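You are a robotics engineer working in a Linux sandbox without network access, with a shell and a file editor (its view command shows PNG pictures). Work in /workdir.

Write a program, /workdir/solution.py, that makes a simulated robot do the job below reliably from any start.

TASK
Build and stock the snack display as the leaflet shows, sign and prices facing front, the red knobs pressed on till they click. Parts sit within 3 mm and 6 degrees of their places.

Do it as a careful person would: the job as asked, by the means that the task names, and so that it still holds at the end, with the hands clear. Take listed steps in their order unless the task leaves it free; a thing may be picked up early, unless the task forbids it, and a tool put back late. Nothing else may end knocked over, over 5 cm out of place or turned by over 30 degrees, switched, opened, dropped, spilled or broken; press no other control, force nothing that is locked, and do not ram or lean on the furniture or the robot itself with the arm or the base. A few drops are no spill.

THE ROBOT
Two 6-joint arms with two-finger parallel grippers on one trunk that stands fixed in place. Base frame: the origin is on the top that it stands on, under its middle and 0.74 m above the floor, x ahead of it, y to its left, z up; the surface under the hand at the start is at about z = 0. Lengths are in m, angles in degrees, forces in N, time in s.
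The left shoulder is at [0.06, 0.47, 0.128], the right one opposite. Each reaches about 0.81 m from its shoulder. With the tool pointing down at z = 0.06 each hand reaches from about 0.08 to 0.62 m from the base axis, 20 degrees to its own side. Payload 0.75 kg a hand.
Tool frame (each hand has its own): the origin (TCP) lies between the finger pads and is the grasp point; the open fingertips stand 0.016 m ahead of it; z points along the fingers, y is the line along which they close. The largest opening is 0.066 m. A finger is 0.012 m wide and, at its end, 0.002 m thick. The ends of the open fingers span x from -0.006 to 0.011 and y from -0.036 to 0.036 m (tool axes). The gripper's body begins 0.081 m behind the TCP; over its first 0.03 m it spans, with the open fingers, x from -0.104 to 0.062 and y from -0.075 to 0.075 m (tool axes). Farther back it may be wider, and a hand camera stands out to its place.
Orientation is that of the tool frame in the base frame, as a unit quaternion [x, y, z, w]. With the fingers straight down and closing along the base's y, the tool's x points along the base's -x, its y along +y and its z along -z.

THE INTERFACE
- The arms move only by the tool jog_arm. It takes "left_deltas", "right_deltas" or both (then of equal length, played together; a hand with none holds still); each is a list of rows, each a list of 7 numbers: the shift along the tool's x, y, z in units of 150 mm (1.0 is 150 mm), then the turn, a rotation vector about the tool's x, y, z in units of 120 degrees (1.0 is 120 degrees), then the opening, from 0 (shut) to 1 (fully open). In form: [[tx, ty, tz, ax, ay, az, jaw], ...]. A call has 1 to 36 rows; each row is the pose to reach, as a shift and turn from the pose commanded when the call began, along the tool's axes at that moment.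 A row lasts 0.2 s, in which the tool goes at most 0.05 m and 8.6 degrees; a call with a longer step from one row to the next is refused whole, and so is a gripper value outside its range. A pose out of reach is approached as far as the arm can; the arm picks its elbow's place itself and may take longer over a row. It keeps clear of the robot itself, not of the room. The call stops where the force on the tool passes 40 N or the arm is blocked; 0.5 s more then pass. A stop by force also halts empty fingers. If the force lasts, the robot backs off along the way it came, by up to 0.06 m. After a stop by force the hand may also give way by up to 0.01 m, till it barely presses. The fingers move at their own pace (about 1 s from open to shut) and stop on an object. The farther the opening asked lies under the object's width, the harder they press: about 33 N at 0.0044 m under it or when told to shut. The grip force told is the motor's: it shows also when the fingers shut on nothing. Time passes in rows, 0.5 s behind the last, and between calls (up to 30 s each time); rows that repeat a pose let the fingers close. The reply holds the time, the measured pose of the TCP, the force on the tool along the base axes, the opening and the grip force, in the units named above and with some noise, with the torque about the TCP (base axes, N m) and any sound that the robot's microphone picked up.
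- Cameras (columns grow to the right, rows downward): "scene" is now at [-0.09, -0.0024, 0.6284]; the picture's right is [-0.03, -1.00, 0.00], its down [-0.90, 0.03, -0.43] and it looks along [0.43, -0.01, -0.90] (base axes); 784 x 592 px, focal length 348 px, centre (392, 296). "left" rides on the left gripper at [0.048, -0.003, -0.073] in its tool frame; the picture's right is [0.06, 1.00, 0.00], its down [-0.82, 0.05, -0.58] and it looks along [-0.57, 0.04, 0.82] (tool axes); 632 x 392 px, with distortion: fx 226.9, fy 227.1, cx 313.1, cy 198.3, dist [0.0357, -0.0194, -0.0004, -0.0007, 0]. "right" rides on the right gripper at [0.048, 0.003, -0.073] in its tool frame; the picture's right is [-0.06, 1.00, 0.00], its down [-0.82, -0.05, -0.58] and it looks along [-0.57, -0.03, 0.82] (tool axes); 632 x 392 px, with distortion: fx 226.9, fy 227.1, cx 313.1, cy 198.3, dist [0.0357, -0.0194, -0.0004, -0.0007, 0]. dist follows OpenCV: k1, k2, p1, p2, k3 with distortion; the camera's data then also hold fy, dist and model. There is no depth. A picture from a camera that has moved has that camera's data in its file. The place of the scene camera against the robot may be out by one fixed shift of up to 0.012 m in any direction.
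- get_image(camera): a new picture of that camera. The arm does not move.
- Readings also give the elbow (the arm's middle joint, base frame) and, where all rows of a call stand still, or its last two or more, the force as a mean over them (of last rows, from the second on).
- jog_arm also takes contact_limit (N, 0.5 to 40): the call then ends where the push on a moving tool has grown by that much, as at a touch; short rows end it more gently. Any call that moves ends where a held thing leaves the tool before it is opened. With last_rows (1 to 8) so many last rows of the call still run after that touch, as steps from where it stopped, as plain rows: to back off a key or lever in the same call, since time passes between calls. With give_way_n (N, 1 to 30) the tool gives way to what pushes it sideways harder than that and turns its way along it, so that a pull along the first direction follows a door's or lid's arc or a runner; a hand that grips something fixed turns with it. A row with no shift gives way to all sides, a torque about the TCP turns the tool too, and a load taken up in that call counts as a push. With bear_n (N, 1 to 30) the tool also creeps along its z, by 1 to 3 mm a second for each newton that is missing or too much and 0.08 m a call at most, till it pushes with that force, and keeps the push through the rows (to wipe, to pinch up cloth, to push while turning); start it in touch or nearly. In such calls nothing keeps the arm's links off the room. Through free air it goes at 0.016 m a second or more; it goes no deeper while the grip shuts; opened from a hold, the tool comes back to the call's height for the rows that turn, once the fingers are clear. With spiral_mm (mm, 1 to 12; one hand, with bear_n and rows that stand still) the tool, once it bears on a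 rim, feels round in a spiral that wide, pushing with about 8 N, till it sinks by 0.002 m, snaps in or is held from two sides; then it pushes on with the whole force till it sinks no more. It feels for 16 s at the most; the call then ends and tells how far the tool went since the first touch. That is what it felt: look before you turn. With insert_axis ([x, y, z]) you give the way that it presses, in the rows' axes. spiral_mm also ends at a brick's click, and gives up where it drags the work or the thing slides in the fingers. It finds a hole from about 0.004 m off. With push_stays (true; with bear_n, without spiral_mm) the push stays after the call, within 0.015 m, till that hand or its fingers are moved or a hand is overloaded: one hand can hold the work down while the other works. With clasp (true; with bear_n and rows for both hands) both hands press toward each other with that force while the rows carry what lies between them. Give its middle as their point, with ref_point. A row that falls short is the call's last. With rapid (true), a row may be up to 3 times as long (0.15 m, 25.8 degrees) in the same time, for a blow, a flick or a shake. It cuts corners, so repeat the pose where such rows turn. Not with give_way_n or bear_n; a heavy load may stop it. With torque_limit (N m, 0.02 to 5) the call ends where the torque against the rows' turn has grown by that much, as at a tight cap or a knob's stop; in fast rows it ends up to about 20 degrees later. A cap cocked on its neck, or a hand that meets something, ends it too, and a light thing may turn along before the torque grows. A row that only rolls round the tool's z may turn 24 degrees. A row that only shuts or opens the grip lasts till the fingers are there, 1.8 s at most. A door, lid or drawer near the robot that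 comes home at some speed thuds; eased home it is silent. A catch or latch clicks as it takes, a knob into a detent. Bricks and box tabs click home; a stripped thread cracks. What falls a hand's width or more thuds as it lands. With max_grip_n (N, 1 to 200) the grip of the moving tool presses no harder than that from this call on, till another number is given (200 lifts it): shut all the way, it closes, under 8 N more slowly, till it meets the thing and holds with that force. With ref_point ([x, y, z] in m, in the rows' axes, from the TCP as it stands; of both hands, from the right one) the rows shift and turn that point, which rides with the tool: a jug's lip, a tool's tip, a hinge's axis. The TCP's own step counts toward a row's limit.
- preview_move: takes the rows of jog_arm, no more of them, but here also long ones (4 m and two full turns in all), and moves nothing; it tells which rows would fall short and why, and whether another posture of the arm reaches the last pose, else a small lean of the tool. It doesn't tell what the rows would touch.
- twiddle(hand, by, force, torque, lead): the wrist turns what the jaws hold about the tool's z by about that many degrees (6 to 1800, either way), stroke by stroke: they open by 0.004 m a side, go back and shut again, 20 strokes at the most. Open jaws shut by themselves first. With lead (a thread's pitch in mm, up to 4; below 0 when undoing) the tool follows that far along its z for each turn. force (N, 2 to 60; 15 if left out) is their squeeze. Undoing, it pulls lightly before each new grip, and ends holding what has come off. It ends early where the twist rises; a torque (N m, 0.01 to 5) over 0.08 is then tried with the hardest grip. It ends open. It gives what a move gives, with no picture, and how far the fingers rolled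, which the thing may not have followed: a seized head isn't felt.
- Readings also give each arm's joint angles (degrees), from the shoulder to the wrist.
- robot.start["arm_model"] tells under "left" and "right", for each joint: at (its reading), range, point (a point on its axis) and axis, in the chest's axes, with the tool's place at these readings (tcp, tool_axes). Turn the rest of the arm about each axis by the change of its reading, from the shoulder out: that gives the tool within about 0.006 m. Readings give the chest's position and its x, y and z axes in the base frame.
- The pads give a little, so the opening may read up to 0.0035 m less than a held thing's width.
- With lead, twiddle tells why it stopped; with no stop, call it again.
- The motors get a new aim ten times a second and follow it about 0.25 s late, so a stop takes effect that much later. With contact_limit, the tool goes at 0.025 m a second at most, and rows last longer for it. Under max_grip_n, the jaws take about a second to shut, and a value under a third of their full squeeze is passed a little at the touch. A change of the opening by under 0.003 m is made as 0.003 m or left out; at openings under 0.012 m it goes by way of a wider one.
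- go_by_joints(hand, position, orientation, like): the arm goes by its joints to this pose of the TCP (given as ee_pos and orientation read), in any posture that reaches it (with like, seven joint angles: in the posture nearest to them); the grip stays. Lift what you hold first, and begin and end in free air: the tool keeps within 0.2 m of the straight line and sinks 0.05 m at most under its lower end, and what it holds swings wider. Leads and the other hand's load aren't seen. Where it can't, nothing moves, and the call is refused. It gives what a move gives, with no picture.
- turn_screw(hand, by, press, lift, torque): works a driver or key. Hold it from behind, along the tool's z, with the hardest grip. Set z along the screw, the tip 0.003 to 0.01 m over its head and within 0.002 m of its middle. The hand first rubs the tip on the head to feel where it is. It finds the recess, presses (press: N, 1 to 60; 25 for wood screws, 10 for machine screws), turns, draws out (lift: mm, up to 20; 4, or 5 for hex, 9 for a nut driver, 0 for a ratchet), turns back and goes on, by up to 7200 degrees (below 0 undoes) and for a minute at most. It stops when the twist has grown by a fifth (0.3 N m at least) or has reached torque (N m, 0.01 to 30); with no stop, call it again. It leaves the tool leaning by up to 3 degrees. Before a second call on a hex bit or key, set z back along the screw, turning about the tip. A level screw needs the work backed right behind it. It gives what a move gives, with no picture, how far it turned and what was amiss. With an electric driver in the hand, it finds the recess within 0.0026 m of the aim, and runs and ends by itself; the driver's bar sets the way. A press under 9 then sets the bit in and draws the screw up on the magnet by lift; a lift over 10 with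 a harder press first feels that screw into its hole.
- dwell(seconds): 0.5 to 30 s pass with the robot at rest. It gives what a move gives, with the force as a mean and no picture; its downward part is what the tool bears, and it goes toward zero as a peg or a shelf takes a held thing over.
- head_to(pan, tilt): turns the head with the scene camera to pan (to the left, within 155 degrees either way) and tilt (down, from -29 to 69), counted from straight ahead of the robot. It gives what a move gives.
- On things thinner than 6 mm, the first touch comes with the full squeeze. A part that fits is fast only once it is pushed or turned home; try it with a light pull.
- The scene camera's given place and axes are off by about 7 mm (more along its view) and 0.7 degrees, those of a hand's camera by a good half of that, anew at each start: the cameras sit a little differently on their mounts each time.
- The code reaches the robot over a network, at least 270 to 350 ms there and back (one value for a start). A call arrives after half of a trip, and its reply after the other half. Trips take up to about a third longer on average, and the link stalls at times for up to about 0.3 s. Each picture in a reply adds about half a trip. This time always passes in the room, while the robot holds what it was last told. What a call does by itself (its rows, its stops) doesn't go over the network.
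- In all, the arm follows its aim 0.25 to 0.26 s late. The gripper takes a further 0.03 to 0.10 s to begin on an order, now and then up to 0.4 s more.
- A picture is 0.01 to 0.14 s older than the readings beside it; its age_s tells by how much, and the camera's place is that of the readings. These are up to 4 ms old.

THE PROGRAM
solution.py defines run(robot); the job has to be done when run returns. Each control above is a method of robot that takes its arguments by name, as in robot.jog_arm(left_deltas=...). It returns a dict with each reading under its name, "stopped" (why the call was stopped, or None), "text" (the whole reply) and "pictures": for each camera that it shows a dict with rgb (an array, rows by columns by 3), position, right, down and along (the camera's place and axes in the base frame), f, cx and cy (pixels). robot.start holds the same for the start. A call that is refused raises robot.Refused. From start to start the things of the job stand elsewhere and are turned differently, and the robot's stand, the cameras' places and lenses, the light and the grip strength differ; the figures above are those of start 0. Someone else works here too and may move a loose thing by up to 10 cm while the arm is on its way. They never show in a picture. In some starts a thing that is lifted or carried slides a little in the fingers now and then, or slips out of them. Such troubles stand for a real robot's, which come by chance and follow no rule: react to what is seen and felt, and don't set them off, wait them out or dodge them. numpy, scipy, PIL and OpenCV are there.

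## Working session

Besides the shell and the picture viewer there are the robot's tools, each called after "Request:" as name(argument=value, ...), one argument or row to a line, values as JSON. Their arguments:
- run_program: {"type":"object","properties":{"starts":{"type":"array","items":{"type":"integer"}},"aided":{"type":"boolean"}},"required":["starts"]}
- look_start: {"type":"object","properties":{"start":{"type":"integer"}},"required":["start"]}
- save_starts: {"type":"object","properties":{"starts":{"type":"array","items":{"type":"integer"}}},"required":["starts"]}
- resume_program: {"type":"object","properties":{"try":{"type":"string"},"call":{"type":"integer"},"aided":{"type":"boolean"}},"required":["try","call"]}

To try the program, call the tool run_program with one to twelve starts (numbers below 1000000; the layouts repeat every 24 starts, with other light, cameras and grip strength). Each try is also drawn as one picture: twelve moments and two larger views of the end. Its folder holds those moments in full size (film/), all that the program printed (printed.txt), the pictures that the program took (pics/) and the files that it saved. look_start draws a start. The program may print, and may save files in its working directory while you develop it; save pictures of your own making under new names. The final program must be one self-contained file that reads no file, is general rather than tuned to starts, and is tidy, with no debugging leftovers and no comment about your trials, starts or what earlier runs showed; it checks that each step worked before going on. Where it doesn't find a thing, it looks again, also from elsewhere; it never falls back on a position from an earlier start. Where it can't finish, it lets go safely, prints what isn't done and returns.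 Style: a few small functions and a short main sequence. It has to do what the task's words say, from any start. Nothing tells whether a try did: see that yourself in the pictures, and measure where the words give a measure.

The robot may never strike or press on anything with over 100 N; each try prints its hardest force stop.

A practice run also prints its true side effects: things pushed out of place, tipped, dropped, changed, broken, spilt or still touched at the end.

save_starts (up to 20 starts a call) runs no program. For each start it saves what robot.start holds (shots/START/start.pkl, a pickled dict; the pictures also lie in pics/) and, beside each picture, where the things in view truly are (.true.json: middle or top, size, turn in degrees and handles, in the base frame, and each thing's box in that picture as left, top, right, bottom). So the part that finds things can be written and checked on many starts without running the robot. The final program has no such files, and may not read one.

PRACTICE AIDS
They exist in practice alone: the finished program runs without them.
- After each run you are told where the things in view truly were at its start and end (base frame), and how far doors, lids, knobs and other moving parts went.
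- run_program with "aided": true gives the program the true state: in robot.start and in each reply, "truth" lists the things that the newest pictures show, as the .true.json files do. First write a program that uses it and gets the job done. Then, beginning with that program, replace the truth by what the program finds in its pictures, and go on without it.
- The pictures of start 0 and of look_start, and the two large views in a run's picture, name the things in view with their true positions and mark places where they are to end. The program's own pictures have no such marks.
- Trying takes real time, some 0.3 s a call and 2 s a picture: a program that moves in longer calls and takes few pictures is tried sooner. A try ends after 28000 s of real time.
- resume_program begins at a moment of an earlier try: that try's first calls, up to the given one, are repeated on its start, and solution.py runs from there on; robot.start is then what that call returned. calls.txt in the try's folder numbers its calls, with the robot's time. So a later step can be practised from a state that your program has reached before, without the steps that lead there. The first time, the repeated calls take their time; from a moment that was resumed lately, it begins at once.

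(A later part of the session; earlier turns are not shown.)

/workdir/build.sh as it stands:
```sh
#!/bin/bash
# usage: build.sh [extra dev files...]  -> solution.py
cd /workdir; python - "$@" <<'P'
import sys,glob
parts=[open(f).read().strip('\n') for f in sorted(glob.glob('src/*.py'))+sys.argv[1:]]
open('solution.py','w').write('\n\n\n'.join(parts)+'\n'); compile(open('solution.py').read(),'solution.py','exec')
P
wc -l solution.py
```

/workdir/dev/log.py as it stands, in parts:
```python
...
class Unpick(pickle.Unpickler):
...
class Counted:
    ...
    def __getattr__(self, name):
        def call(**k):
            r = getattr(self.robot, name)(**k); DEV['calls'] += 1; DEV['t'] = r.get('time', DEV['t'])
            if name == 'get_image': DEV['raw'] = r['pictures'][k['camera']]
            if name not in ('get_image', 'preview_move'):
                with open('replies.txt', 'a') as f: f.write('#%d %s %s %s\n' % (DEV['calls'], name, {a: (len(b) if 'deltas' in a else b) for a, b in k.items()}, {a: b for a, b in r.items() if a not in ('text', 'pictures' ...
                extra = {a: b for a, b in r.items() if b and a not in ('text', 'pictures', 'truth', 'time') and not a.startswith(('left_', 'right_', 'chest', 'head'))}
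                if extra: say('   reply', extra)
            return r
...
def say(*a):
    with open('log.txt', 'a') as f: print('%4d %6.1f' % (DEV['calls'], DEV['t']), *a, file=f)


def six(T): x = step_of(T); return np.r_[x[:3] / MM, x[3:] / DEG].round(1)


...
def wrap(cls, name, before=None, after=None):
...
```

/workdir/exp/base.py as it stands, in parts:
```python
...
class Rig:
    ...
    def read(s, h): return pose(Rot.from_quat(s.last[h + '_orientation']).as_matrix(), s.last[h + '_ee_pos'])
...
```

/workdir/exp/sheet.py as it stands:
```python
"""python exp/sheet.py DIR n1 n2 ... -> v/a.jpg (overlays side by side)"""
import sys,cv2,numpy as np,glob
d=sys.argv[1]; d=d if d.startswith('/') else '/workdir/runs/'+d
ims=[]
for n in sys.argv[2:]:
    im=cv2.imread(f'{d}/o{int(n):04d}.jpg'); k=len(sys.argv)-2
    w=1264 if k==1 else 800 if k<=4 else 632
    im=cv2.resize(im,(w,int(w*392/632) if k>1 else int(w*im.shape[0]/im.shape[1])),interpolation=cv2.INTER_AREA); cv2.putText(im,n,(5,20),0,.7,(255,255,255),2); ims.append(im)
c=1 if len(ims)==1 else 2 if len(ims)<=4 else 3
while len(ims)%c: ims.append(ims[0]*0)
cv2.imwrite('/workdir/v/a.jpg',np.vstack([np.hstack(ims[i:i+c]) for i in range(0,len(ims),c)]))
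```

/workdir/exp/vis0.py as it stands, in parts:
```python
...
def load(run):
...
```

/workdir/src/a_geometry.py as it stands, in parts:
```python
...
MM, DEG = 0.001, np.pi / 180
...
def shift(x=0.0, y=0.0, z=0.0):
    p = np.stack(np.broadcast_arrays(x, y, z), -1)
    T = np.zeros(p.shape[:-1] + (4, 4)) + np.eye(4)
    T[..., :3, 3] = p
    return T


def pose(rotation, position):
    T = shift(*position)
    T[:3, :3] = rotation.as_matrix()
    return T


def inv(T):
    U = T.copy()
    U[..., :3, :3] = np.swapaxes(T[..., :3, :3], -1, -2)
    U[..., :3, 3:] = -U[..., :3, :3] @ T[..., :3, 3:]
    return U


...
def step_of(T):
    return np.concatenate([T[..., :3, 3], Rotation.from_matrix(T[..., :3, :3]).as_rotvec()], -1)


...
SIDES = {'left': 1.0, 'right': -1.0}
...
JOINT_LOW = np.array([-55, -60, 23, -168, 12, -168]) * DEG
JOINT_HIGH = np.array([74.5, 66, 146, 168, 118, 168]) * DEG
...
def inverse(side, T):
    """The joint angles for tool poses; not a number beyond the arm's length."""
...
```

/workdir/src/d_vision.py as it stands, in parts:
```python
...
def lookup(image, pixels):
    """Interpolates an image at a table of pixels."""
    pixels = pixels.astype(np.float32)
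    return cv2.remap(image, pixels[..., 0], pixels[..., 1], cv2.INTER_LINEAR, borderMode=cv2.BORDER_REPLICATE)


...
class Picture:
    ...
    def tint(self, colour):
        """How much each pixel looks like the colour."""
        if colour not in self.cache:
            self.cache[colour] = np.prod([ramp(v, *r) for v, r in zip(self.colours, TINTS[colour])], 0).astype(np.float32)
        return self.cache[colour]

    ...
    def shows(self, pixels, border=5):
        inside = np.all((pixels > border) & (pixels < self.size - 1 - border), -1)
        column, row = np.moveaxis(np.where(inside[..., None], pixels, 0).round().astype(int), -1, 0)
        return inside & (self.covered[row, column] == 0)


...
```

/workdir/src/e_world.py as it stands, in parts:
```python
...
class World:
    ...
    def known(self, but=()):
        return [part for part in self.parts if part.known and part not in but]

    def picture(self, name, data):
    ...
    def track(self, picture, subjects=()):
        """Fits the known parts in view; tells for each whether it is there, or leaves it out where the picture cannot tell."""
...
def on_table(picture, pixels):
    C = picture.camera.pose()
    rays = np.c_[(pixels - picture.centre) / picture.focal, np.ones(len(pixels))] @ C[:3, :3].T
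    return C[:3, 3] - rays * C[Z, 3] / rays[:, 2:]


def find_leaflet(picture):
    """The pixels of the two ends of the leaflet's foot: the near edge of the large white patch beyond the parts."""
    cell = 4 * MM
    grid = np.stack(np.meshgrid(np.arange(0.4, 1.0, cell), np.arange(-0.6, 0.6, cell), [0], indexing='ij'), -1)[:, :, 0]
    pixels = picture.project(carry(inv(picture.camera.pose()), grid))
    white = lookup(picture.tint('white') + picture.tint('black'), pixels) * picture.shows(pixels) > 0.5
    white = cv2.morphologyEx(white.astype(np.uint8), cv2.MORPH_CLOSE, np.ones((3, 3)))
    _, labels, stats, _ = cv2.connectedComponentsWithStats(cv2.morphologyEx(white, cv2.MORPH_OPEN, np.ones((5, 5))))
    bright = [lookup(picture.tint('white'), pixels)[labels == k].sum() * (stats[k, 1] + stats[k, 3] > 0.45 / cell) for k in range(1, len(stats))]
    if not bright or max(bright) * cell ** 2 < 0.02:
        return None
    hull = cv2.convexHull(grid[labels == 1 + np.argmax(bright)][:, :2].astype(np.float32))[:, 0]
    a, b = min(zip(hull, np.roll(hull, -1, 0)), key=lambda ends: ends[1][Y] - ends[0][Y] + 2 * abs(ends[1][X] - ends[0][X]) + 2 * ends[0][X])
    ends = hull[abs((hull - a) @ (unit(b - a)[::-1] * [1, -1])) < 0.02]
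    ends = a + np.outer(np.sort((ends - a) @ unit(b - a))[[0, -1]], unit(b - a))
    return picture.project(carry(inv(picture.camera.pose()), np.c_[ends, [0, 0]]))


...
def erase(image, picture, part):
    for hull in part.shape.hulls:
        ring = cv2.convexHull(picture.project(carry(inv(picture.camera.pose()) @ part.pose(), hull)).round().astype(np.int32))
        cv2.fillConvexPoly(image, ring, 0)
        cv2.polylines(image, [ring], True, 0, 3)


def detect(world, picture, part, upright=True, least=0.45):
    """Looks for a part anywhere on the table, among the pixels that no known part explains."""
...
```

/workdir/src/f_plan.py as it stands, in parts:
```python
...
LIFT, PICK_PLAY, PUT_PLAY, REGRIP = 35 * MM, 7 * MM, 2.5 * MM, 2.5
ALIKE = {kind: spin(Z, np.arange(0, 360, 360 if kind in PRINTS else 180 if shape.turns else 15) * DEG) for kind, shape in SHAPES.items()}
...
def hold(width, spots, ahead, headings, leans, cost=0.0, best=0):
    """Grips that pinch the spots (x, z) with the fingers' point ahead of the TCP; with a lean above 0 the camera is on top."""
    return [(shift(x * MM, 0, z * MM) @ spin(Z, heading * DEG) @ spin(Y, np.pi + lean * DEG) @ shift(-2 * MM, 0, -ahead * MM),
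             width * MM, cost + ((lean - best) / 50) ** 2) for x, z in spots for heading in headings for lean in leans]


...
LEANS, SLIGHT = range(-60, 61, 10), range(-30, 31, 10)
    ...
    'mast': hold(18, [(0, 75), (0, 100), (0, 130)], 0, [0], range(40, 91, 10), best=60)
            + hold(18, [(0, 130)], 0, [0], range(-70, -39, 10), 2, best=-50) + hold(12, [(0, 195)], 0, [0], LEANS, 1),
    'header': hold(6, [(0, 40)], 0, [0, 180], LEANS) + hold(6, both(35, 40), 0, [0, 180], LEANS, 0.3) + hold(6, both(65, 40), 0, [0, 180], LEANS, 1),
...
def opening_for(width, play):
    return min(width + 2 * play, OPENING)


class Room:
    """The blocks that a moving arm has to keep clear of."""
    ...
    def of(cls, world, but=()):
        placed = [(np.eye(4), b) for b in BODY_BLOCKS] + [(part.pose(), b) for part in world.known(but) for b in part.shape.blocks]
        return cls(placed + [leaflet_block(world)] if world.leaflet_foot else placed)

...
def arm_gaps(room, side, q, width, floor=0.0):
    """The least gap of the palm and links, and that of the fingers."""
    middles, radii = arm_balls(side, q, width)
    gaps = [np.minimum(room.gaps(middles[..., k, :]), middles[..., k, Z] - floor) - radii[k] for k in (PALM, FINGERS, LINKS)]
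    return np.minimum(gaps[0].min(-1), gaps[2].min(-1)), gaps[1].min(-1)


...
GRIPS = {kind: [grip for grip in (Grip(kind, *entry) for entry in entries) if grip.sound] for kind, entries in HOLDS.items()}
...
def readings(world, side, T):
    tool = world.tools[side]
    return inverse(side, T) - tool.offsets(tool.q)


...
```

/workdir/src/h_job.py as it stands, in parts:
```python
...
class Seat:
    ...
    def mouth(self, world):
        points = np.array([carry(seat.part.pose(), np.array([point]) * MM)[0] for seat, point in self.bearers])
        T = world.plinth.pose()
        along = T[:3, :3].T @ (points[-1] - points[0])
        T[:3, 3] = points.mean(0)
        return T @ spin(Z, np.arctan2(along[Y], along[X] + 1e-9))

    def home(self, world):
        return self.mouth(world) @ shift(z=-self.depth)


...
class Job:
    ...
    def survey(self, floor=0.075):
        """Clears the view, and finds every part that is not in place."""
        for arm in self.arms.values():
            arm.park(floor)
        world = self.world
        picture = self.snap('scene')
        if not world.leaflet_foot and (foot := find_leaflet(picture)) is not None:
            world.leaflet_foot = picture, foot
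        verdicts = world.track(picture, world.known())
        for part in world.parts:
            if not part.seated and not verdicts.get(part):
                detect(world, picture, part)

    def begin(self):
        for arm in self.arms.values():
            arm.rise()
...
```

View /workdir/v/a.jpg

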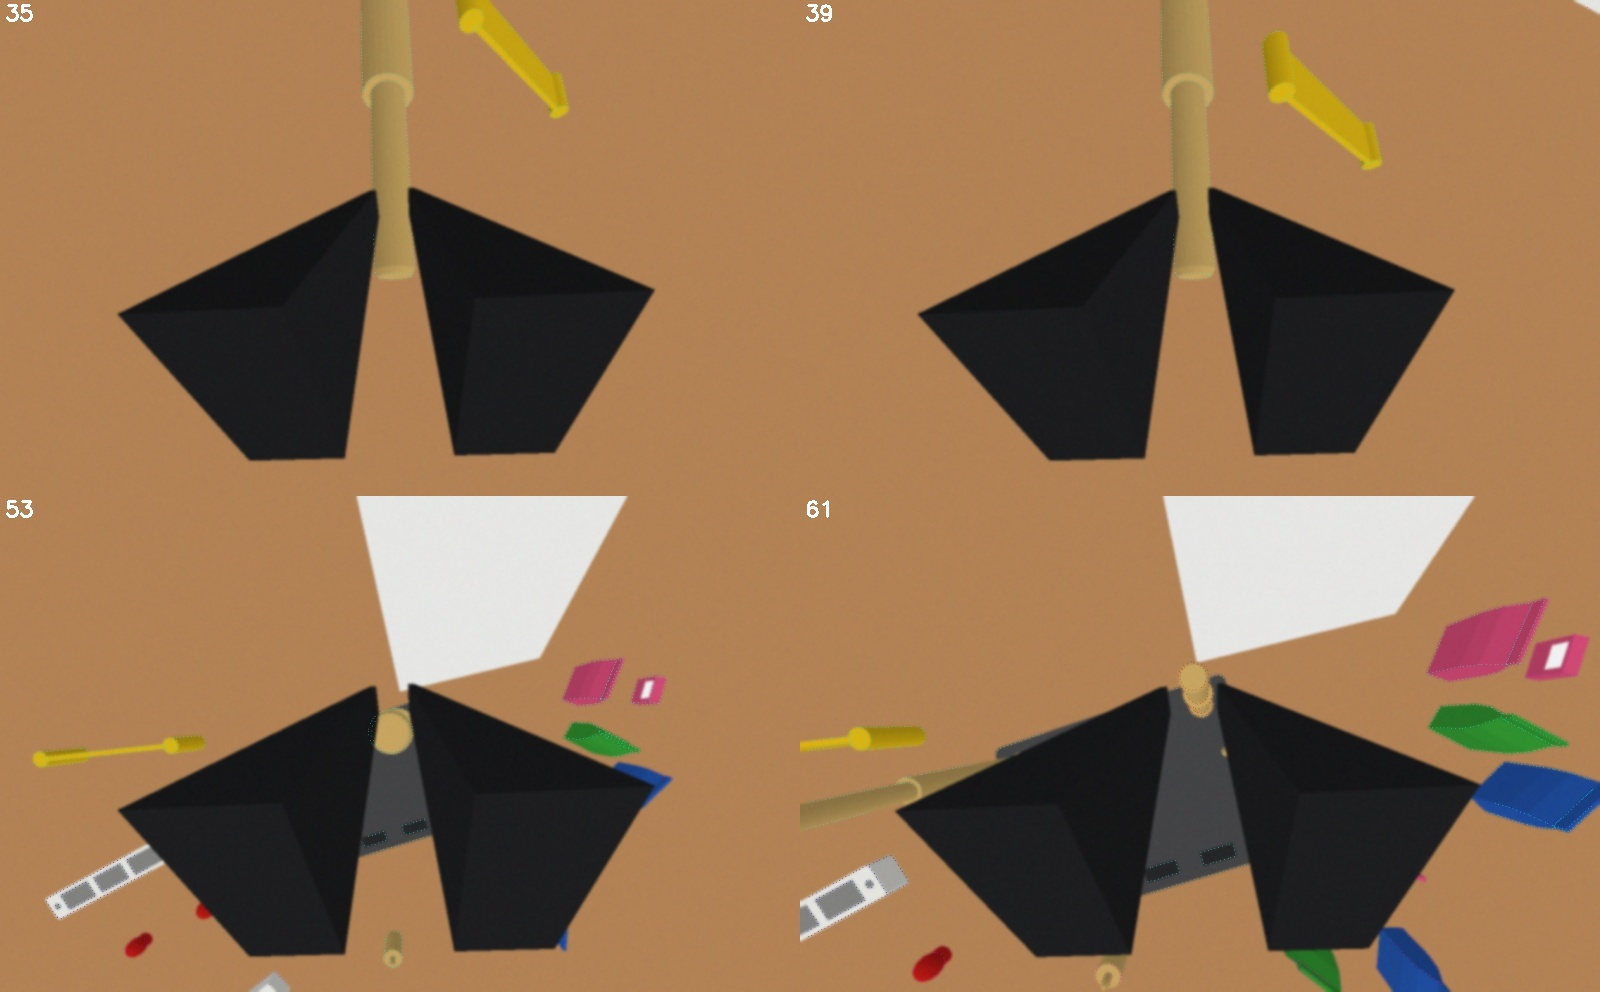

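```bash
cd /workdir && python - <<'E'
s=open('/workdir/src/f_plan.py').read()
s=s.replace("hold(12, [(0, 195)], 0, [0], LEANS, 1),","hold(12, [(0, 195)], 0, [0], LEANS, 8),")
open('/workdir/src/f_plan.py','w').write(s)
E
cat > dev/lenient.py <<'E'
strict_leave, strict_insert = Job.leave, Job.insert
def lenient_leave(self, arm, part, seat, move):
    try: strict_leave(self, arm, part, seat, move)
    except Trouble: part.seated, seat.part = True, part
    say('   sits', six(inv(seat.mouth(self.world)) @ part.pose()))
Job.leave = lenient_leave
wrap(Part, 'pin', lambda p, v, T, c: isinstance(v, Part) and say('   before pin', six(inv(v.pose() @ T) @ p.pose())))
E
touch dev/KEEP; ./build.sh dev/log.py dev/lenient.py; export OMP_NUM_THREADS=1; time python exp/mock.py 0; grep -E "=====|TROUBLE|NO\(|pick|sits|end" /tmp/mock/log.txt | cut -c1-170 | head -70
```

```text
1628 solution.py
ile "solution.py", line 1559, in g
  File "solution.py", line 1482, in install
  File "solution.py", line 1559, in g
  File "solution.py", line 1388, in choose
  File "solution.py", line 1384, in choose
  File "solution.py", line 1027, in plan_move
Trouble: no hand can bring the header to its place

MOCK sim 149 s, 43 calls, 17 pictures, cpu 22 s
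mast[98.5, 77.0, 5.1] mast[-97.8, 77.8, 5.1]
  23   64.1 ===== left mast
  23   64.1 pick mast [ 425. -350.  104.] right w18@0,130 lean60 cost2.9
  44  113.2    sits [  0.2  -0.2 -14.2   0.1  -0.   -0. ]
  44  113.2 ===== right mast
  44  113.2 pick mast [ 424. -232.  104.] right w12@0,195 lean30 cost8.5
  61  148.9    look plinth:ok(e0.93 p1.00 s0 n100 d0.2/0.0) mast:NO(e0.34 p0.96 s4 n54 d1.3/3.0)
  61  148.9 TROUBLE in look : the mast is not where it was
  61  148.9    sits [  0.   -0.4 -15.1  -0.1   0.   -0.1]
  61  148.9 ===== header
  61  148.9 TROUBLE in choose : no hand can bring the header to its place
  61  148.9 end; cpu 22
real	0m23.151s
user	0m22.427s
sys	0m0.791s
```

```bash
cd /workdir && cat exp/why.py; cat > exp/st.py <<'E'
exec(open('/workdir/exp/lib.py').read())
exec(open('/workdir/dev/log.py').read().split('class Counted')[0])
def state(d,n): return Unpick(open((d if d.startswith('/') else '/workdir/runs/'+d)+'/state%04d.pkl'%n,'rb')).load()
def six(T): x = step_of(T); return np.r_[x[:3] / MM, x[3:] / DEG].round(1)
def why(w,part,place,rise=LIFT,play=PICK_PLAY,n=6):
    room=Room.of(w,[part]); out=[]
    for side in SIDES:
        for g in GRIPS[part.kind]:
            T=place@ALIKE[part.kind]@g.pose
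            S=np.stack([T,T@shift(z=-g.back),shift(z=rise)@T],1); q=readings(w,side,S)
            over=np.nan_to_num(np.maximum(JOINT_LOW-q,q-JOINT_HIGH),nan=9).max(1)/DEG
            for k in range(len(T)):
                if over[k].max()<25:
                    a,b=arm_gaps(room,side,inverse(side,S[k]),opening_for(g.width,play)); G=g.pose
                    out.append((max(over[k].max(),3-a.min()/MM,-b.min()/MM*2),side,round(g.width/MM),(G[[0,2],3]/MM).round(),round(np.arctan2(G[2,0],-G[2,2])/DEG),'over',over[k].round(),'palm',(a/MM).round(),'tips',(b/MM).round(1)))
    for o in sorted(out,key=lambda o:o[0])[:n]: print(*o[1:])
E
python - <<'E'
exec(open('/workdir/exp/st.py').read())
j=state('/tmp/mock',61); w=j.world; s=j.seats[2]; print(s.home(w)); print([ (x.name,six(x.part.pose())) for x in j.seats[:2]])
why(w,w.parts[1],s.home(w),0.073,PUT_PLAY)
E
```

```text
"""python exp/why.py layout 'seat name' take|leave [part index]"""
exec(open('/workdir/exp/lib.py').read())
L=pickle.load(open('/workdir/exp/layouts.pkl','rb'))
def why(s,sname,what,idx=None):
    w,st=world_of(s)
    for a,T in zip(w.parts,L[s]['poses']): a.stand(T,1,1)
    p=w.picture('scene',st['pictures']['scene']); w.leaflet_foot=(p,p.project(carry(inv(p.camera.pose()),L[s]['leaf'])))
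    for seat in leaflet_steps(w):
        c=[a for a in w.parts if a.kind==seat.kind and seat.colour in (None,a.colour) and not a.seated]
        if seat.name==sname: break
        a=c[0]; a.local=seat.home(w); a.seated=True; seat.part=a
    for a in c if what=='take' else c[:1]:
        P=a.pose() if what=='take' else seat.home(w); room=Room.of(w,[a]); out=[]
        for h in SIDES:
            for g in GRIPS[a.kind]:
                for U in ALIKE[a.kind]:
                    T=P@U@g.pose; S=np.stack([T,T@shift(z=-g.back),shift(z=.025)@T]); q=inverse(h,S)
                    if not np.isfinite(q).all(): continue
                    over=np.maximum(JOINT_LOW-q,q-JOINT_HIGH).max(0)/DEG; m,r=arm_balls(h,q,opening_for(g.width,.0025)); G=(np.minimum(room.gaps(m),m[...,2])-r).min(0)[:-2]/MM
                    bad=max(over.max(),0)+max(-G[FINGERS].min(),0)+max(3-np.delete(G,np.r_[FINGERS]).min(),0)
                    out.append((bad,'%s w%d lean%d joint%d over %.0f ball%d gap %.0f'%(h,g.width/MM,np.arctan2(g.pose[2,0],-g.pose[2,2])/DEG,over.argmax(),over.max(),G.argmin(),G.min())))
        print(s,sname,P[:3,3],'yaw %.0f'%(np.arctan2(P[1,0],P[0,0])/DEG),[o[1] for o in sorted(out)[:4]])
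for a in sys.argv[1:]: a=a.split(','); why(int(a[0]),*a[1:])
[[ 0.05  1.   -0.    0.43]
 [-1.    0.05  0.   -0.06]
 [ 0.    0.    1.    0.15]
 [ 0.    0.    0.    1.  ]]
[('left mast', array([422.3,  34.2,   5.5,   0. ,  -0.1, -87.2])), ('right mast', array([ 431.5, -161.3,    4.9,   -0. ,    0.1,  -87.3]))]
left 6 [-63.  41.] -30 over [ -29.  -26.   -4. -148.  -28. -124.] palm [-16.   0.  16.] tips [ 5.1  4.7 36. ]
left 6 [-67.  39.] 30 over [ -29.  -28.   -8. -147.  -30.  -26.] palm [-16.  -1.  13.] tips [ 4.4 10.3 35.5]
left 6 [-63.  41.] -40 over [ -31.  -37.  -27. -137.  -46. -114.] palm [-18.   5.  10.] tips [ 4.2  3.4 34.2]
left 6 [-66.  38.] 60 over [ -35.  -42.  -51. -103.  -33.  -59.] palm [-18.  35.  -3.] tips [ 4.1  0.9 28.2]
left 6 [-67.  39.] 40 over [ -31.  -37.  -29. -137.  -46.  -34.] palm [-19.   8.   6.] tips [ 4.   7.6 33.4]
left 6 [-33.  41.] -40 over [ -29.  -29.  -13. -139.  -42. -118.] palm [-19.  -3.   9.] tips [10.  17.6 32.6]
```

```bash
cd /workdir && python - <<'E'
exec(open('/workdir/exp/st.py').read())
j=state('/tmp/mock',61); w=j.world; print(on_table(*w.leaflet_foot)); L=pickle.load(open('/workdir/exp/layouts.pkl','rb')); print(L[0]['leaf'])
E
python - <<'E'
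s=open('/workdir/src/e_world.py').read()
s=s.replace('''def find_leaflet(picture):''','''def find_leaflet(world, picture):''')
s=s.replace('''    white = lookup(picture.tint('white') + picture.tint('black'), pixels) * picture.shows(pixels) > 0.5
''','''    paper = picture.tint('white') + picture.tint('black')
    erase(paper, picture, world.plinth)
    white = lookup(paper, pixels) * picture.shows(pixels) > 0.5
''')
open('/workdir/src/e_world.py','w').write(s)
s=open('/workdir/src/h_job.py').read()
s=s.replace('''        if not world.leaflet_foot and (foot := find_leaflet(picture)) is not None:
            world.leaflet_foot = picture, foot
        verdicts = world.track(picture, world.known())
        for part in world.parts:
            if not part.seated and not verdicts.get(part):
                detect(world, picture, part)
''','''        verdicts = world.track(picture, world.known())
        for part in world.parts:
            if not part.seated and not verdicts.get(part):
                detect(world, picture, part)
            if not world.leaflet_foot and (foot := find_leaflet(world, picture)) is not None:
                world.leaflet_foot = picture, foot
''')
open('/workdir/src/h_job.py','w').write(s)
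E
./build.sh dev/log.py dev/lenient.py; export OMP_NUM_THREADS=1; time python exp/mock.py 0; grep -E "=====|TROUBLE|NO\(|pick|sits|end" /tmp/mock/log.txt | cut -c1-170 | head -70
```

```text
[[ 0.4   0.07 -0.  ]
 [ 0.4  -0.2   0.  ]]
[[ 0.48 -0.17  0.  ]
 [ 0.47 -0.38  0.  ]]
1630 solution.py
MOCK sim 895 s, 288 calls, 117 pictures, cpu 103 s
header[-0.4, 78.4, 147.2] shelf[-0.2, 24.2, 58.5] shelf[-0.1, -36.2, 19.3] bag[-65.5, -36.5, 26.0] bag[-65.9, 24.6, 66.1] bag[0.1, 24.4, 65.3] bag[-0.7, -36.8, 26.7] bag[66.6, -36.4, 25.7] bag[65.5, 24.0, 65.6] tag[-65.9, -81.8, 6.4] tag[-0.1, -82.5, 6.4] tag[66.2, -81.6, 6.4] knob[-97.4, 78.5, 202.6] knob[97.4, 78.3, 201.7] mast[-98.1, 78.3, 4.7] mast[97.7, 77.9, 4.8] riser[-108.1, 24.0, 18.9] riser[108.2, 24.3, 18.8]
  22   59.8 ===== left mast
  22   59.8 pick mast [ 423. -232.  104.] right w18@0,130 lean50 cost0.1
  43  102.7    sits [  0.2   0.2 -14.2  -0.    0.1  -0. ]
  43  102.7 ===== right mast
  43  102.7 pick mast [ 425. -348.  104.] right w18@0,130 lean50 cost0.1
  60  137.4    sits [ -0.2  -0.3 -14.2   0.1  -0.    0. ]
  60  137.4 ===== header
  62  145.9 pick header [502. 263.  28.] left w6@-35,40 lean40 cost4.2
  85  197.9    look plinth:ok(e0.91 p0.97 s0 n192 d0.4/0.1) header:ok(e0.82 p1.00 s0 n201 d1.0/0.7) mast:NO(e0.06 p0.00 s0 n44 d0.1/0.0)
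  85  197.9    sits [  0.    0.3 -65.4  -0.2  -0.1   0.1]
  85  197.9 ===== left knob
  85  197.9 pick knob [220. 229.  16.] left w27@1,21 lean30 cost0.8
 103  235.1    sits [ -0.1   0.  -10.1   0.   -0.    0. ]
 103  235.1 ===== right knob
 103  235.1 pick knob [185. 367.  16.] left w27@1,21 lean30 cost4.1 to [0.27 0.1 ]
 120  275.7 pick knob [270. 100.  16.] right w27@1,21 lean20 cost0.7
 138  309.4    sits [ -0.    0.  -10.2  -0.   -0.    0. ]
 138  309.4 ===== left riser
 139  314.6 pick riser [176.  12.  27.] left w28@1,33 lean30 cost0.8
 158  353.2    sits [ -0.   -0.  -16.2   0.   -0.1   0. ]
 158  353.2 ===== right riser
 160  361.7 pick riser [ 83. -51.  27.] right w28@1,33 lean30 cost1.1
 179  399.3    sits [  0.1   0.1 -16.2   0.    0.1  -0. ]
 179  399.3 ===== lower shelf
 180  406.1 pick shelf [311. 359.  12.] left w13@33,28 lean10 cost1.5
 202  448.0    sits [  0.   -0.3 -16.6  -0.4   0.1  -0.1]
 202  448.0 ===== upper shelf
 202  448.0 pick shelf [  5. 265.  12.] left w28@106,27 lean30 cost5.6
 224  495.2    sits [ -0.3   0.1 -14.6   0.3   0.1   0. ]
 224  495.2 ===== upper green bag
 226  503.1 pick green bag [ 335. -422.   40.] right w52@0,76 lean-20 cost0.7
 242  536.4    sits [  0.1   0.  -16.7  -0.1   0.    0. ]
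 242  536.4 ===== upper pink bag
 242  536.4 pick pink bag [ 414. -429.   40.] right w52@0,75 lean30 cost2.4
 252  564.4    look plinth:ok(e0.92 p0.99 s0 n193 d0.5/0.1) header:NO(e0.88 p1.00 s42 n363 d1.8/1.1) shelf:ok(e0.86 p1.00 s1 n58 d0.3/0.1) pink_bag:ok(e0.55 p0.88 s0 n190
 260  579.0    sits [  0.2   0.1 -16.4  -0.   -0.   -0.1]
 260  579.0 ===== upper blue bag
 260  579.0 pick blue bag [ 259. -452.   40.] right w52@0,75 lean30 cost2.3
 269  601.5    look plinth:ok(e0.92 p0.99 s0 n205 d0.2/0.0) header:NO(e0.86 p1.00 s41 n342 d1.5/1.2) shelf:ok(e0.97 p0.98 s0 n24 d0.1/0.1) blue_bag:ok(e0.58 p0.89 s0 n191
 276  614.2    sits [ -0.3  -0.2 -16.6  -0.   -0.1   0. ]
 276  614.2 ===== lower green bag
 276  614.2 pick green bag [ 154. -201.   40.] right w52@0,76 lean10 cost0.8
 294  654.8    sits [ -0.2   0.6 -15.    1.4   0.1  -0. ]
 294  654.8 ===== lower pink bag
 294  654.8 pick pink bag [ 245. -288.   40.] right w3@2,87 lean10 cost2.8
 303  675.5    look plinth:ok(e0.94 p0.99 s0 n180 d0.4/0.1) header:NO(e0.82 p1.00 s46 n281 d2.1/1.1) shelf:ok(e0.91 p0.98 s2 n90 d0.6/0.1) pink_bag:ok(e0.61 p1.00 s2 n155
 310  688.2    sits [ -0.2  -0.1 -15.8   0.1  -0.3  -0.2]
 310  688.2 ===== lower blue bag
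 310  688.2 pick blue bag [  97. -302.   40.] right w52@0,74 lean40 cost3.9
 320  710.0    look plinth:ok(e0.82 p0.65 s0 n197 d0.3/0.1) shelf:NO(e0.34 p0.82 s1 n208 d0.4/0.1) shelf:ok(e0.90 p0.93 s0 n91 d0.2/0.1) blue_bag:ok(e0.77 p0.89 s0 n231 d
 328  724.6    look plinth:ok(e0.92 p0.90 s1 n153 d0.4/0.1) shelf:NO(e0.39 p0.81 s2 n440 d0.3/0.3) blue_bag:ok(e0.85 p1.00 s0 n175 d0.3/0.1)
 328  724.6    sits [  0.2   0.  -16.7   0.   -0.    0. ]
 328  724.6 ===== pink tag
 328  724.6 pick pink tag [ 381. -518.   16.] right w36@0,38 lean-15 cost2.5
 347  765.7    sits [  0.1   0.1 -12.3   0.4   0.    0. ]
 347  765.7 ===== green tag
 347  765.7 pick green tag [ 266. -365.   16.] right w36@0,33 lean20 cost2.2
 362  798.8    look plinth:ok(e0.74 p1.00 s0 n189 d0.2/0.1) shelf:NO(e0.45 p0.19 s8 n378 d1.4/0.1) green_tag:ok(e0.81 p0.87 s0 n85 d0.1/0.1)
 367  807.7    sits [ -0.3  -0.4 -12.2   0.1  -0.1   0.1]
 367  807.7 ===== blue tag
 367  807.7 pick blue tag [ 365. -259.   16.] right w14@0,33 lean0 cost4.7 to [ 0.37 -0.28]
 384  845.4 pick blue tag [ 370. -280.   16.] right w36@0,38 lean-15 cost2.1
 397  877.7    look plinth:ok(e0.70 p0.97 s1 n450 d0.5/0.1) shelf:NO(e0.33 p1.00 s3 n195 d0.4/0.2) blue_tag:ok(e0.68 p1.00 s0 n90 d0.0/0.1)
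 404  889.8    sits [  0.    0.2 -12.2   0.3   0.   -0. ]
 406  894.8 end; cpu 104
real	1m44.367s
user	1m40.606s
sys	0m4.248s
```

Request:
run_program(
  starts=[0,9],
)

```text
start 0: the program ran to its end; ended at 119 s after 42 calls; force stops 0; side effects: display mast0 is still touched; picture: runs/011_start0/film.png
truly, at the start (base frame, m): display plinth middle [0.348, -0.066, 0.018], turned -87.0 degrees; riser middle [0.176, 0.012, 0.027], turned -144.0 degrees; bag shelf middle [0.004, 0.265, 0.012], turned 115.0 degrees; pink mini bag middle [0.245, -0.288, 0.04], turned 56.0 degrees; green mini bag middle [0.335, -0.423, 0.04], turned -132.0 degrees; blue mini bag middle [0.097, -0.302, 0.04], turned 164.0 degrees; sign mast middle [0.423, -0.231, 0.104], turned -82.0 degrees; riser middle [0.082, -0.051, 0.027], turned 103.0 degrees; bag shelf middle [0.311, 0.36, 0.012], turned -77.0 degrees; pink mini bag middle [0.415, -0.43, 0.04], turned -34.0 degrees; green mini bag middle [0.154, -0.201, 0.04], turned 37.0 degrees; blue mini bag middle [0.259, -0.453, 0.04], turned 123.0 degrees; sign mast middle [0.425, -0.349, 0.104], turned -67.0 degrees; header sign middle [0.5, 0.264, 0.028], turned 81.0 degrees; pink price tag middle [0.382, -0.518, 0.016], turned 153.0 degrees; green price tag middle [0.266, -0.365, 0.016], turned 44.0 degrees
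truly, at the end (base frame, m): display plinth middle [0.348, -0.066, 0.018], turned -87.0 degrees; riser middle [0.176, 0.012, 0.027], turned -144.0 degrees; bag shelf middle [0.004, 0.265, 0.012], turned 115.0 degrees; pink mini bag middle [0.245, -0.288, 0.04], turned 56.0 degrees; green mini bag middle [0.335, -0.423, 0.04], turned -132.0 degrees; blue mini bag middle [0.097, -0.302, 0.04], turned 164.0 degrees; sign mast middle [0.421, 0.036, 0.131], turned 55.0 degrees; riser middle [0.082, -0.051, 0.027], turned 103.0 degrees; bag shelf middle [0.311, 0.36, 0.012], turned -77.0 degrees; pink mini bag middle [0.415, -0.43, 0.04], turned -34.0 degrees; green mini bag middle [0.154, -0.201, 0.04], turned 37.0 degrees; blue mini bag middle [0.259, -0.453, 0.04], turned 123.0 degrees; sign mast middle [0.425, -0.349, 0.104], turned -67.0 degrees; header sign middle [0.5, 0.264, 0.028], turned 81.0 degrees; pink price tag middle [0.382, -0.518, 0.016], turned 153.0 degrees; green price tag middle [0.266, -0.365, 0.016], turned 44.0 degrees
 in insert
    self.look(arm, *subjects)
    ~~~~~~~~~^^^^^^^^^^^^^^^^
  File "solution.py", line 1561, in g
    try: r = f(*a, **k)
             ~^^^^^^^^^
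  File "solution.py", line 1343, in look
    raise Trouble(f'the {part} is not where it was')
<run_path>.Trouble: the mast is not where it was

start 9: the program ran to its end; ended at 125 s after 42 calls; force stops 0; side effects: display mast0 is still touched; picture: runs/011_start9/film.png
truly, at the start (base frame, m): display plinth middle [0.359, 0.072, 0.018], turned -91.0 degrees; riser middle [0.164, 0.288, 0.027], turned -64.0 degrees; bag shelf middle [0.318, 0.401, 0.012], turned -86.0 degrees; pink mini bag middle [0.322, -0.352, 0.04], turned -80.0 degrees; green mini bag middle [0.096, 0.022, 0.04], turned -82.0 degrees; blue mini bag middle [0.238, -0.257, 0.04], turned -76.0 degrees; sign mast middle [0.43, -0.103, 0.104], turned -95.0 degrees; riser middle [0.464, 0.318, 0.027], turned 145.0 degrees; bag shelf middle [0.402, 0.378, 0.012], turned -90.0 degrees; pink mini bag middle [0.355, -0.442, 0.04], turned -10.0 degrees; green mini bag middle [0.126, -0.105, 0.04], turned -55.0 degrees; blue mini bag middle [0.44, -0.394, 0.04], turned 117.0 degrees; sign mast middle [0.415, -0.216, 0.104], turned -66.0 degrees; header sign middle [0.612, 0.399, 0.028], turned 91.0 degrees; pink price tag middle [0.269, -0.115, 0.016], turned -48.0 degrees; green price tag middle [0.169, 0.224, 0.016], turned 73.0 degrees
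truly, at the end (base frame, m): display plinth middle [0.359, 0.072, 0.018], turned -91.0 degrees; riser middle [0.164, 0.288, 0.027], turned -64.0 degrees; bag shelf middle [0.318, 0.401, 0.012], turned -86.0 degrees; pink mini bag middle [0.322, -0.352, 0.04], turned -80.0 degrees; green mini bag middle [0.096, 0.022, 0.04], turned -82.0 degrees; blue mini bag middle [0.238, -0.257, 0.04], turned -76.0 degrees; sign mast middle [0.436, 0.167, 0.131], turned 4.0 degrees; riser middle [0.464, 0.318, 0.027], turned 145.0 degrees; bag shelf middle [0.402, 0.378, 0.012], turned -90.0 degrees; pink mini bag middle [0.355, -0.442, 0.04], turned -10.0 degrees; green mini bag middle [0.126, -0.105, 0.04], turned -55.0 degrees; blue mini bag middle [0.44, -0.394, 0.04], turned 117.0 degrees; sign mast middle [0.415, -0.216, 0.104], turned -66.0 degrees; header sign middle [0.612, 0.399, 0.028], turned 91.0 degrees; pink price tag middle [0.269, -0.115, 0.016], turned -48.0 degrees; green price tag middle [0.169, 0.224, 0.016], turned 73.0 degrees
 in insert
    self.look(arm, *subjects)
    ~~~~~~~~~^^^^^^^^^^^^^^^^
  File "solution.py", line 1561, in g
    try: r = f(*a, **k)
             ~^^^^^^^^^
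  File "solution.py", line 1343, in look
    raise Trouble(f'the {part} is not where it was')
<run_path>.Trouble: the mast is not where it was
```

```bash
cd /workdir; for s in 0 9; do cut -c1-200 runs/011_start$s/log.txt | grep -v '^  File\|^    [a-z~]' | head -42; done; ls runs/011_start0 | tr '\n' ' '
```

```text
   1    2.8    reply {"left joints allow a turn about the tool's z of": [230.0, -110.0]}
   2    4.7    reply {"right joints allow a turn about the tool's z of": [150.0, -190.0]}
   3    6.1 survey
   4   10.0    reply {"left joints allow a turn about the tool's z of": [180.0, -170.0]}
   5   12.5    reply {"right joints allow a turn about the tool's z of": [170.0, -180.0]}
   6   12.5    look
   6   12.5    vote header -0.04 paleness 0.11
   6   12.5    vote pink tag 0.06 paleness 0.14
   6   12.5    vote green tag 0.38 paleness -0.05
   6   12.5    vote blue tag 0.15 paleness -1.69
   6   12.5    missing: | loose: plinth[343, -74, 18] header[491, 256, 27] shelf[302, 351, 12] shelf[-4, 256, 12] pink_bag[240, -297, 40] pink_bag[410, -437, 40] green_bag[331, -431, 40] green_bag[149
   7   22.2    reply {"left joints allow a turn about the tool's z of": [170.0, -170.0]}
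   8   22.2    look plinth:ok(e0.86 p0.97 s15 n353 d31.1/4.5)
   9   29.3    reply {"left joints allow a turn about the tool's z of": [300.0, -50.0]}
  10   29.3    look plinth:ok(e0.87 p0.89 s34 n313 d6.0/0.3)
  11   35.8    reply {"left joints allow a turn about the tool's z of": [150.0, -190.0]}
  12   40.7    reply {"left joints allow a turn about the tool's z of": [30.0, -310.0]}
  13   40.7    look plinth:ok(e0.87 p0.98 s7 n391 d2.0/0.7)
  13   40.7    faults left [ 1.3 -0.2 -0.1 -0.1 -3.4  4.3]
  14   46.8    reply {"left joints allow a turn about the tool's z of": [140.0, -200.0]}
  15   49.6    reply {"left joints allow a turn about the tool's z of": [170.0, -170.0]}
  16   53.3    reply {"right joints allow a turn about the tool's z of": [170.0, -180.0]}
  17   53.3    vote header 0.11 paleness 0.14
  17   53.3    look plinth:ok(e0.88 p0.96 s8 n374 d21.9/5.8)
  18   59.3    reply {"right joints allow a turn about the tool's z of": [280.0, -60.0]}
  19   59.3    vote blue tag 0.56 paleness 0.48
  19   59.3    look plinth:ok(e0.87 p0.96 s3 n353 d2.4/0.8)
  20   65.6    reply {"right joints allow a turn about the tool's z of": [130.0, -210.0]}
  21   69.6    reply {"right joints allow a turn about the tool's z of": [50.0, -300.0]}
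  22   69.6    vote blue tag 0.51 paleness 0.27
  22   69.6    look plinth:ok(e0.87 p0.94 s2 n290 d1.3/0.4)
  22   69.6    faults right [ 1.   0.4  0.1 -5.   0.9 -0.8]
  22   69.6 ===== left mast
  22   69.6 pick mast [ 421. -239.  104.] right w18@0,130 lean50 cost0.1
  23   73.1    reply {"right joints allow a turn about the tool's z of": [50.0, -300.0]}
  23   73.1    grip 32.0 -> 31.9 0.1
  24   78.3    reply {"right joints allow a turn about the tool's z of": [190.0, -150.0]}
  25   81.2    reply {"right joints allow a turn about the tool's z of": [240.0, -110.0]}
  26   81.2    vote pink tag 0.89 paleness 0.44
  26   81.2    look mast:ok(e0.76 p0.70 s8 n187 d3.1/0.5)
  27   85.0    reply {"right joints allow a turn about the tool's z of": [230.0, -110.0]}
  28   86.9    reply {"right joints allow a turn about the tool's z of": [230.0, -110.0]}
   1    2.8    reply {"left joints allow a turn about the tool's z of": [220.0, -120.0]}
   2    4.9    reply {"right joints allow a turn about the tool's z of": [120.0, -220.0]}
   3    6.3 survey
   4    9.6    reply {"left joints allow a turn about the tool's z of": [180.0, -170.0]}
   5   12.7    reply {"right joints allow a turn about the tool's z of": [170.0, -180.0]}
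   6   12.7    look
   6   12.7    vote header -0.09 paleness 0.13
   6   12.7    vote blue tag -0.38 paleness 0.68
   6   12.7    missing: | loose: plinth[352, 74, 18] header[601, 400, 27] shelf[309, 403, 12] shelf[393, 380, 12] pink_bag[315, -350, 40] pink_bag[348, -440, 40] green_bag[88, 23, 40] green_bag[119, -
   7   22.6    reply {"left joints allow a turn about the tool's z of": [190.0, -150.0]}
   8   22.6    vote pink tag -0.97 paleness -0.02
   8   22.6    look plinth:ok(e0.88 p0.94 s1 n374 d12.9/2.4)
   9   29.5    reply {"left joints allow a turn about the tool's z of": [40.0, -300.0]}
  10   29.5    vote green tag 1.12 paleness 0.45
  10   29.5    look plinth:ok(e0.89 p0.99 s4 n332 d3.0/0.2)
  11   35.9    reply {"left joints allow a turn about the tool's z of": [190.0, -150.0]}
  12   40.0    reply {"left joints allow a turn about the tool's z of": [290.0, -50.0]}
  13   40.0    vote header 0.33 paleness 0.16
  13   40.0    look plinth:ok(e0.89 p0.89 s1 n287 d0.5/0.2)
  13   40.0    faults left [-0.3 -0.1  0.5  1.   1.3  0.9]
  14   44.9    reply {"left joints allow a turn about the tool's z of": [170.0, -170.0]}
  15   49.6    reply {"right joints allow a turn about the tool's z of": [170.0, -180.0]}
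  16   49.6    vote header 0.35 paleness 0.17
  16   49.6    vote green tag 0.87 paleness 0.43
  16   49.6    look plinth:ok(e0.86 p0.97 s6 n361 d12.8/3.3)
  17   56.7    reply {"right joints allow a turn about the tool's z of": [30.0, -310.0]}
  18   56.7    vote pink tag 0.93 paleness -0.06
  18   56.7    look plinth:ok(e0.88 p0.89 s2 n287 d3.1/0.7)
  19   62.9    reply {"right joints allow a turn about the tool's z of": [180.0, -160.0]}
  20   68.2    reply {"right joints allow a turn about the tool's z of": [320.0, -30.0]}
  21   68.2    look plinth:ok(e0.89 p0.93 s1 n384 d1.3/0.2)
  21   68.2    faults right [ 0.8  0.2 -0.3 -2.9  2.2  2.2]
  21   68.2 ===== left mast
  22   76.6    reply {"right joints allow a turn about the tool's z of": [210.0, -140.0]}
  23   79.5    reply {"right joints allow a turn about the tool's z of": [170.0, -170.0]}
  23   79.5 pick mast [ 423. -105.  104.] left w18@0,130 lean60 cost0.2
  24   81.2    reply {"left joints allow a turn about the tool's z of": [170.0, -170.0]}
  24   81.2    grip 32.0 -> 32.0 0.1
  25   85.9    reply {"left joints allow a turn about the tool's z of": [270.0, -70.0]}
  26   85.9    look mast:ok(e0.66 p0.98 s3 n200 d4.2/0.3)
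  27   89.8    reply {"left joints allow a turn about the tool's z of": [270.0, -70.0]}
  28   91.8    reply {"left joints allow a turn about the tool's z of": [270.0, -70.0]}
calls.txt film film.png log.txt o0006.jpg o0008.jpg o0010.jpg o0013.jpg o0017.jpg o0019.jpg o0022.jpg o0026.jpg o0034.jpg o0037.jpg o0042.jpg pics printed.txt replies.txt solution.py state0022.pkl w0006.pkl w0008.pkl w0010.pkl w0013.pkl w0017.pkl w0019.pkl w0022.pkl w0026.pkl w0034.pkl w0037.pkl w0042.pkl 
```

```bash
cd /workdir && sed -i "s/('left_', 'right_', 'chest', 'head')/('left_', 'right_', 'chest', 'head', 'left joints', 'right joints')/" dev/log.py; for s in 0 9; do grep -v 'joints allow' runs/011_start$s/log.txt | cut -c1-200 | sed -n '/pick mast/,/Traceback/p'; done; python exp/sheet.py 011_start0 26 34 37 42
```

```text
  22   69.6 pick mast [ 421. -239.  104.] right w18@0,130 lean50 cost0.1
  23   73.1    grip 32.0 -> 31.9 0.1
  26   81.2    vote pink tag 0.89 paleness 0.44
  26   81.2    look mast:ok(e0.76 p0.70 s8 n187 d3.1/0.5)
  31   92.7    settled [-0.94  0.7  -0.39] slack [0.11 1.07 0.43 0.11 0.34 0.09]
  32   94.4    grip 0.0 -> 15.8 32.8
  34   96.7    vote pink tag 0.94 paleness 0.43
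  34   96.7    look pink_bag:NO(e0.06 p0.00 s0 n178 d0.4/0.3) mast:ok(e0.78 p0.29 s3 n177 d2.6/1.1)
  34   96.7    in hand [-0.8 -2.2 -0.6 -1.   0.1  0. ]
  34   96.7 insert
  37  109.1    look plinth:ok(e0.67 p0.98 s1 n80 d0.7/0.1) mast:ok(e0.82 p0.25 s1 n178 d0.3/0.2)
  41  118.4    settled [-0.5   0.53  1.25] slack [0.11 1.05 0.45 0.09 0.32 0.09]
  42  118.4    look plinth:ok(e0.52 p0.90 s1 n129 d0.6/0.1) mast:NO(e0.82 p0.24 s0 n179 d0.1/0.0)
  42  118.4 TROUBLE in look : the mast is not where it was
  42  118.4 Traceback (most recent call last):
  23   79.5 pick mast [ 423. -105.  104.] left w18@0,130 lean60 cost0.2
  24   81.2    grip 32.0 -> 32.0 0.1
  26   85.9    look mast:ok(e0.66 p0.98 s3 n200 d4.2/0.3)
  31   97.5    settled [-5.24  1.78  1.31] slack [0.2  1.13 0.49 0.29 0.36 0.33]
  32   99.0    grip 0.0 -> 15.0 33.1
  34  101.3    look mast:ok(e0.77 p0.93 s2 n190 d1.6/0.6)
  34  101.3    in hand [-1.9 -1.4  3.7 -0.5  0.6  0. ]
  34  101.3 insert
  37  114.7    vote header 0.48 paleness 0.18
  37  114.7    look plinth:unseen mast:ok(e0.82 p0.43 s2 n188 d0.2/0.3)
  41  124.0    settled [-1.46  0.29 -1.42] slack [0.15 1.14 0.37 0.22 0.2  0.26]
  42  124.0    vote header 0.52 paleness 0.17
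  42  124.0    look plinth:unseen mast:NO(e0.81 p0.19 s1 n188 d0.2/0.2)
  42  124.0 TROUBLE in look : the mast is not where it was
  42  124.0 Traceback (most recent call last):
```

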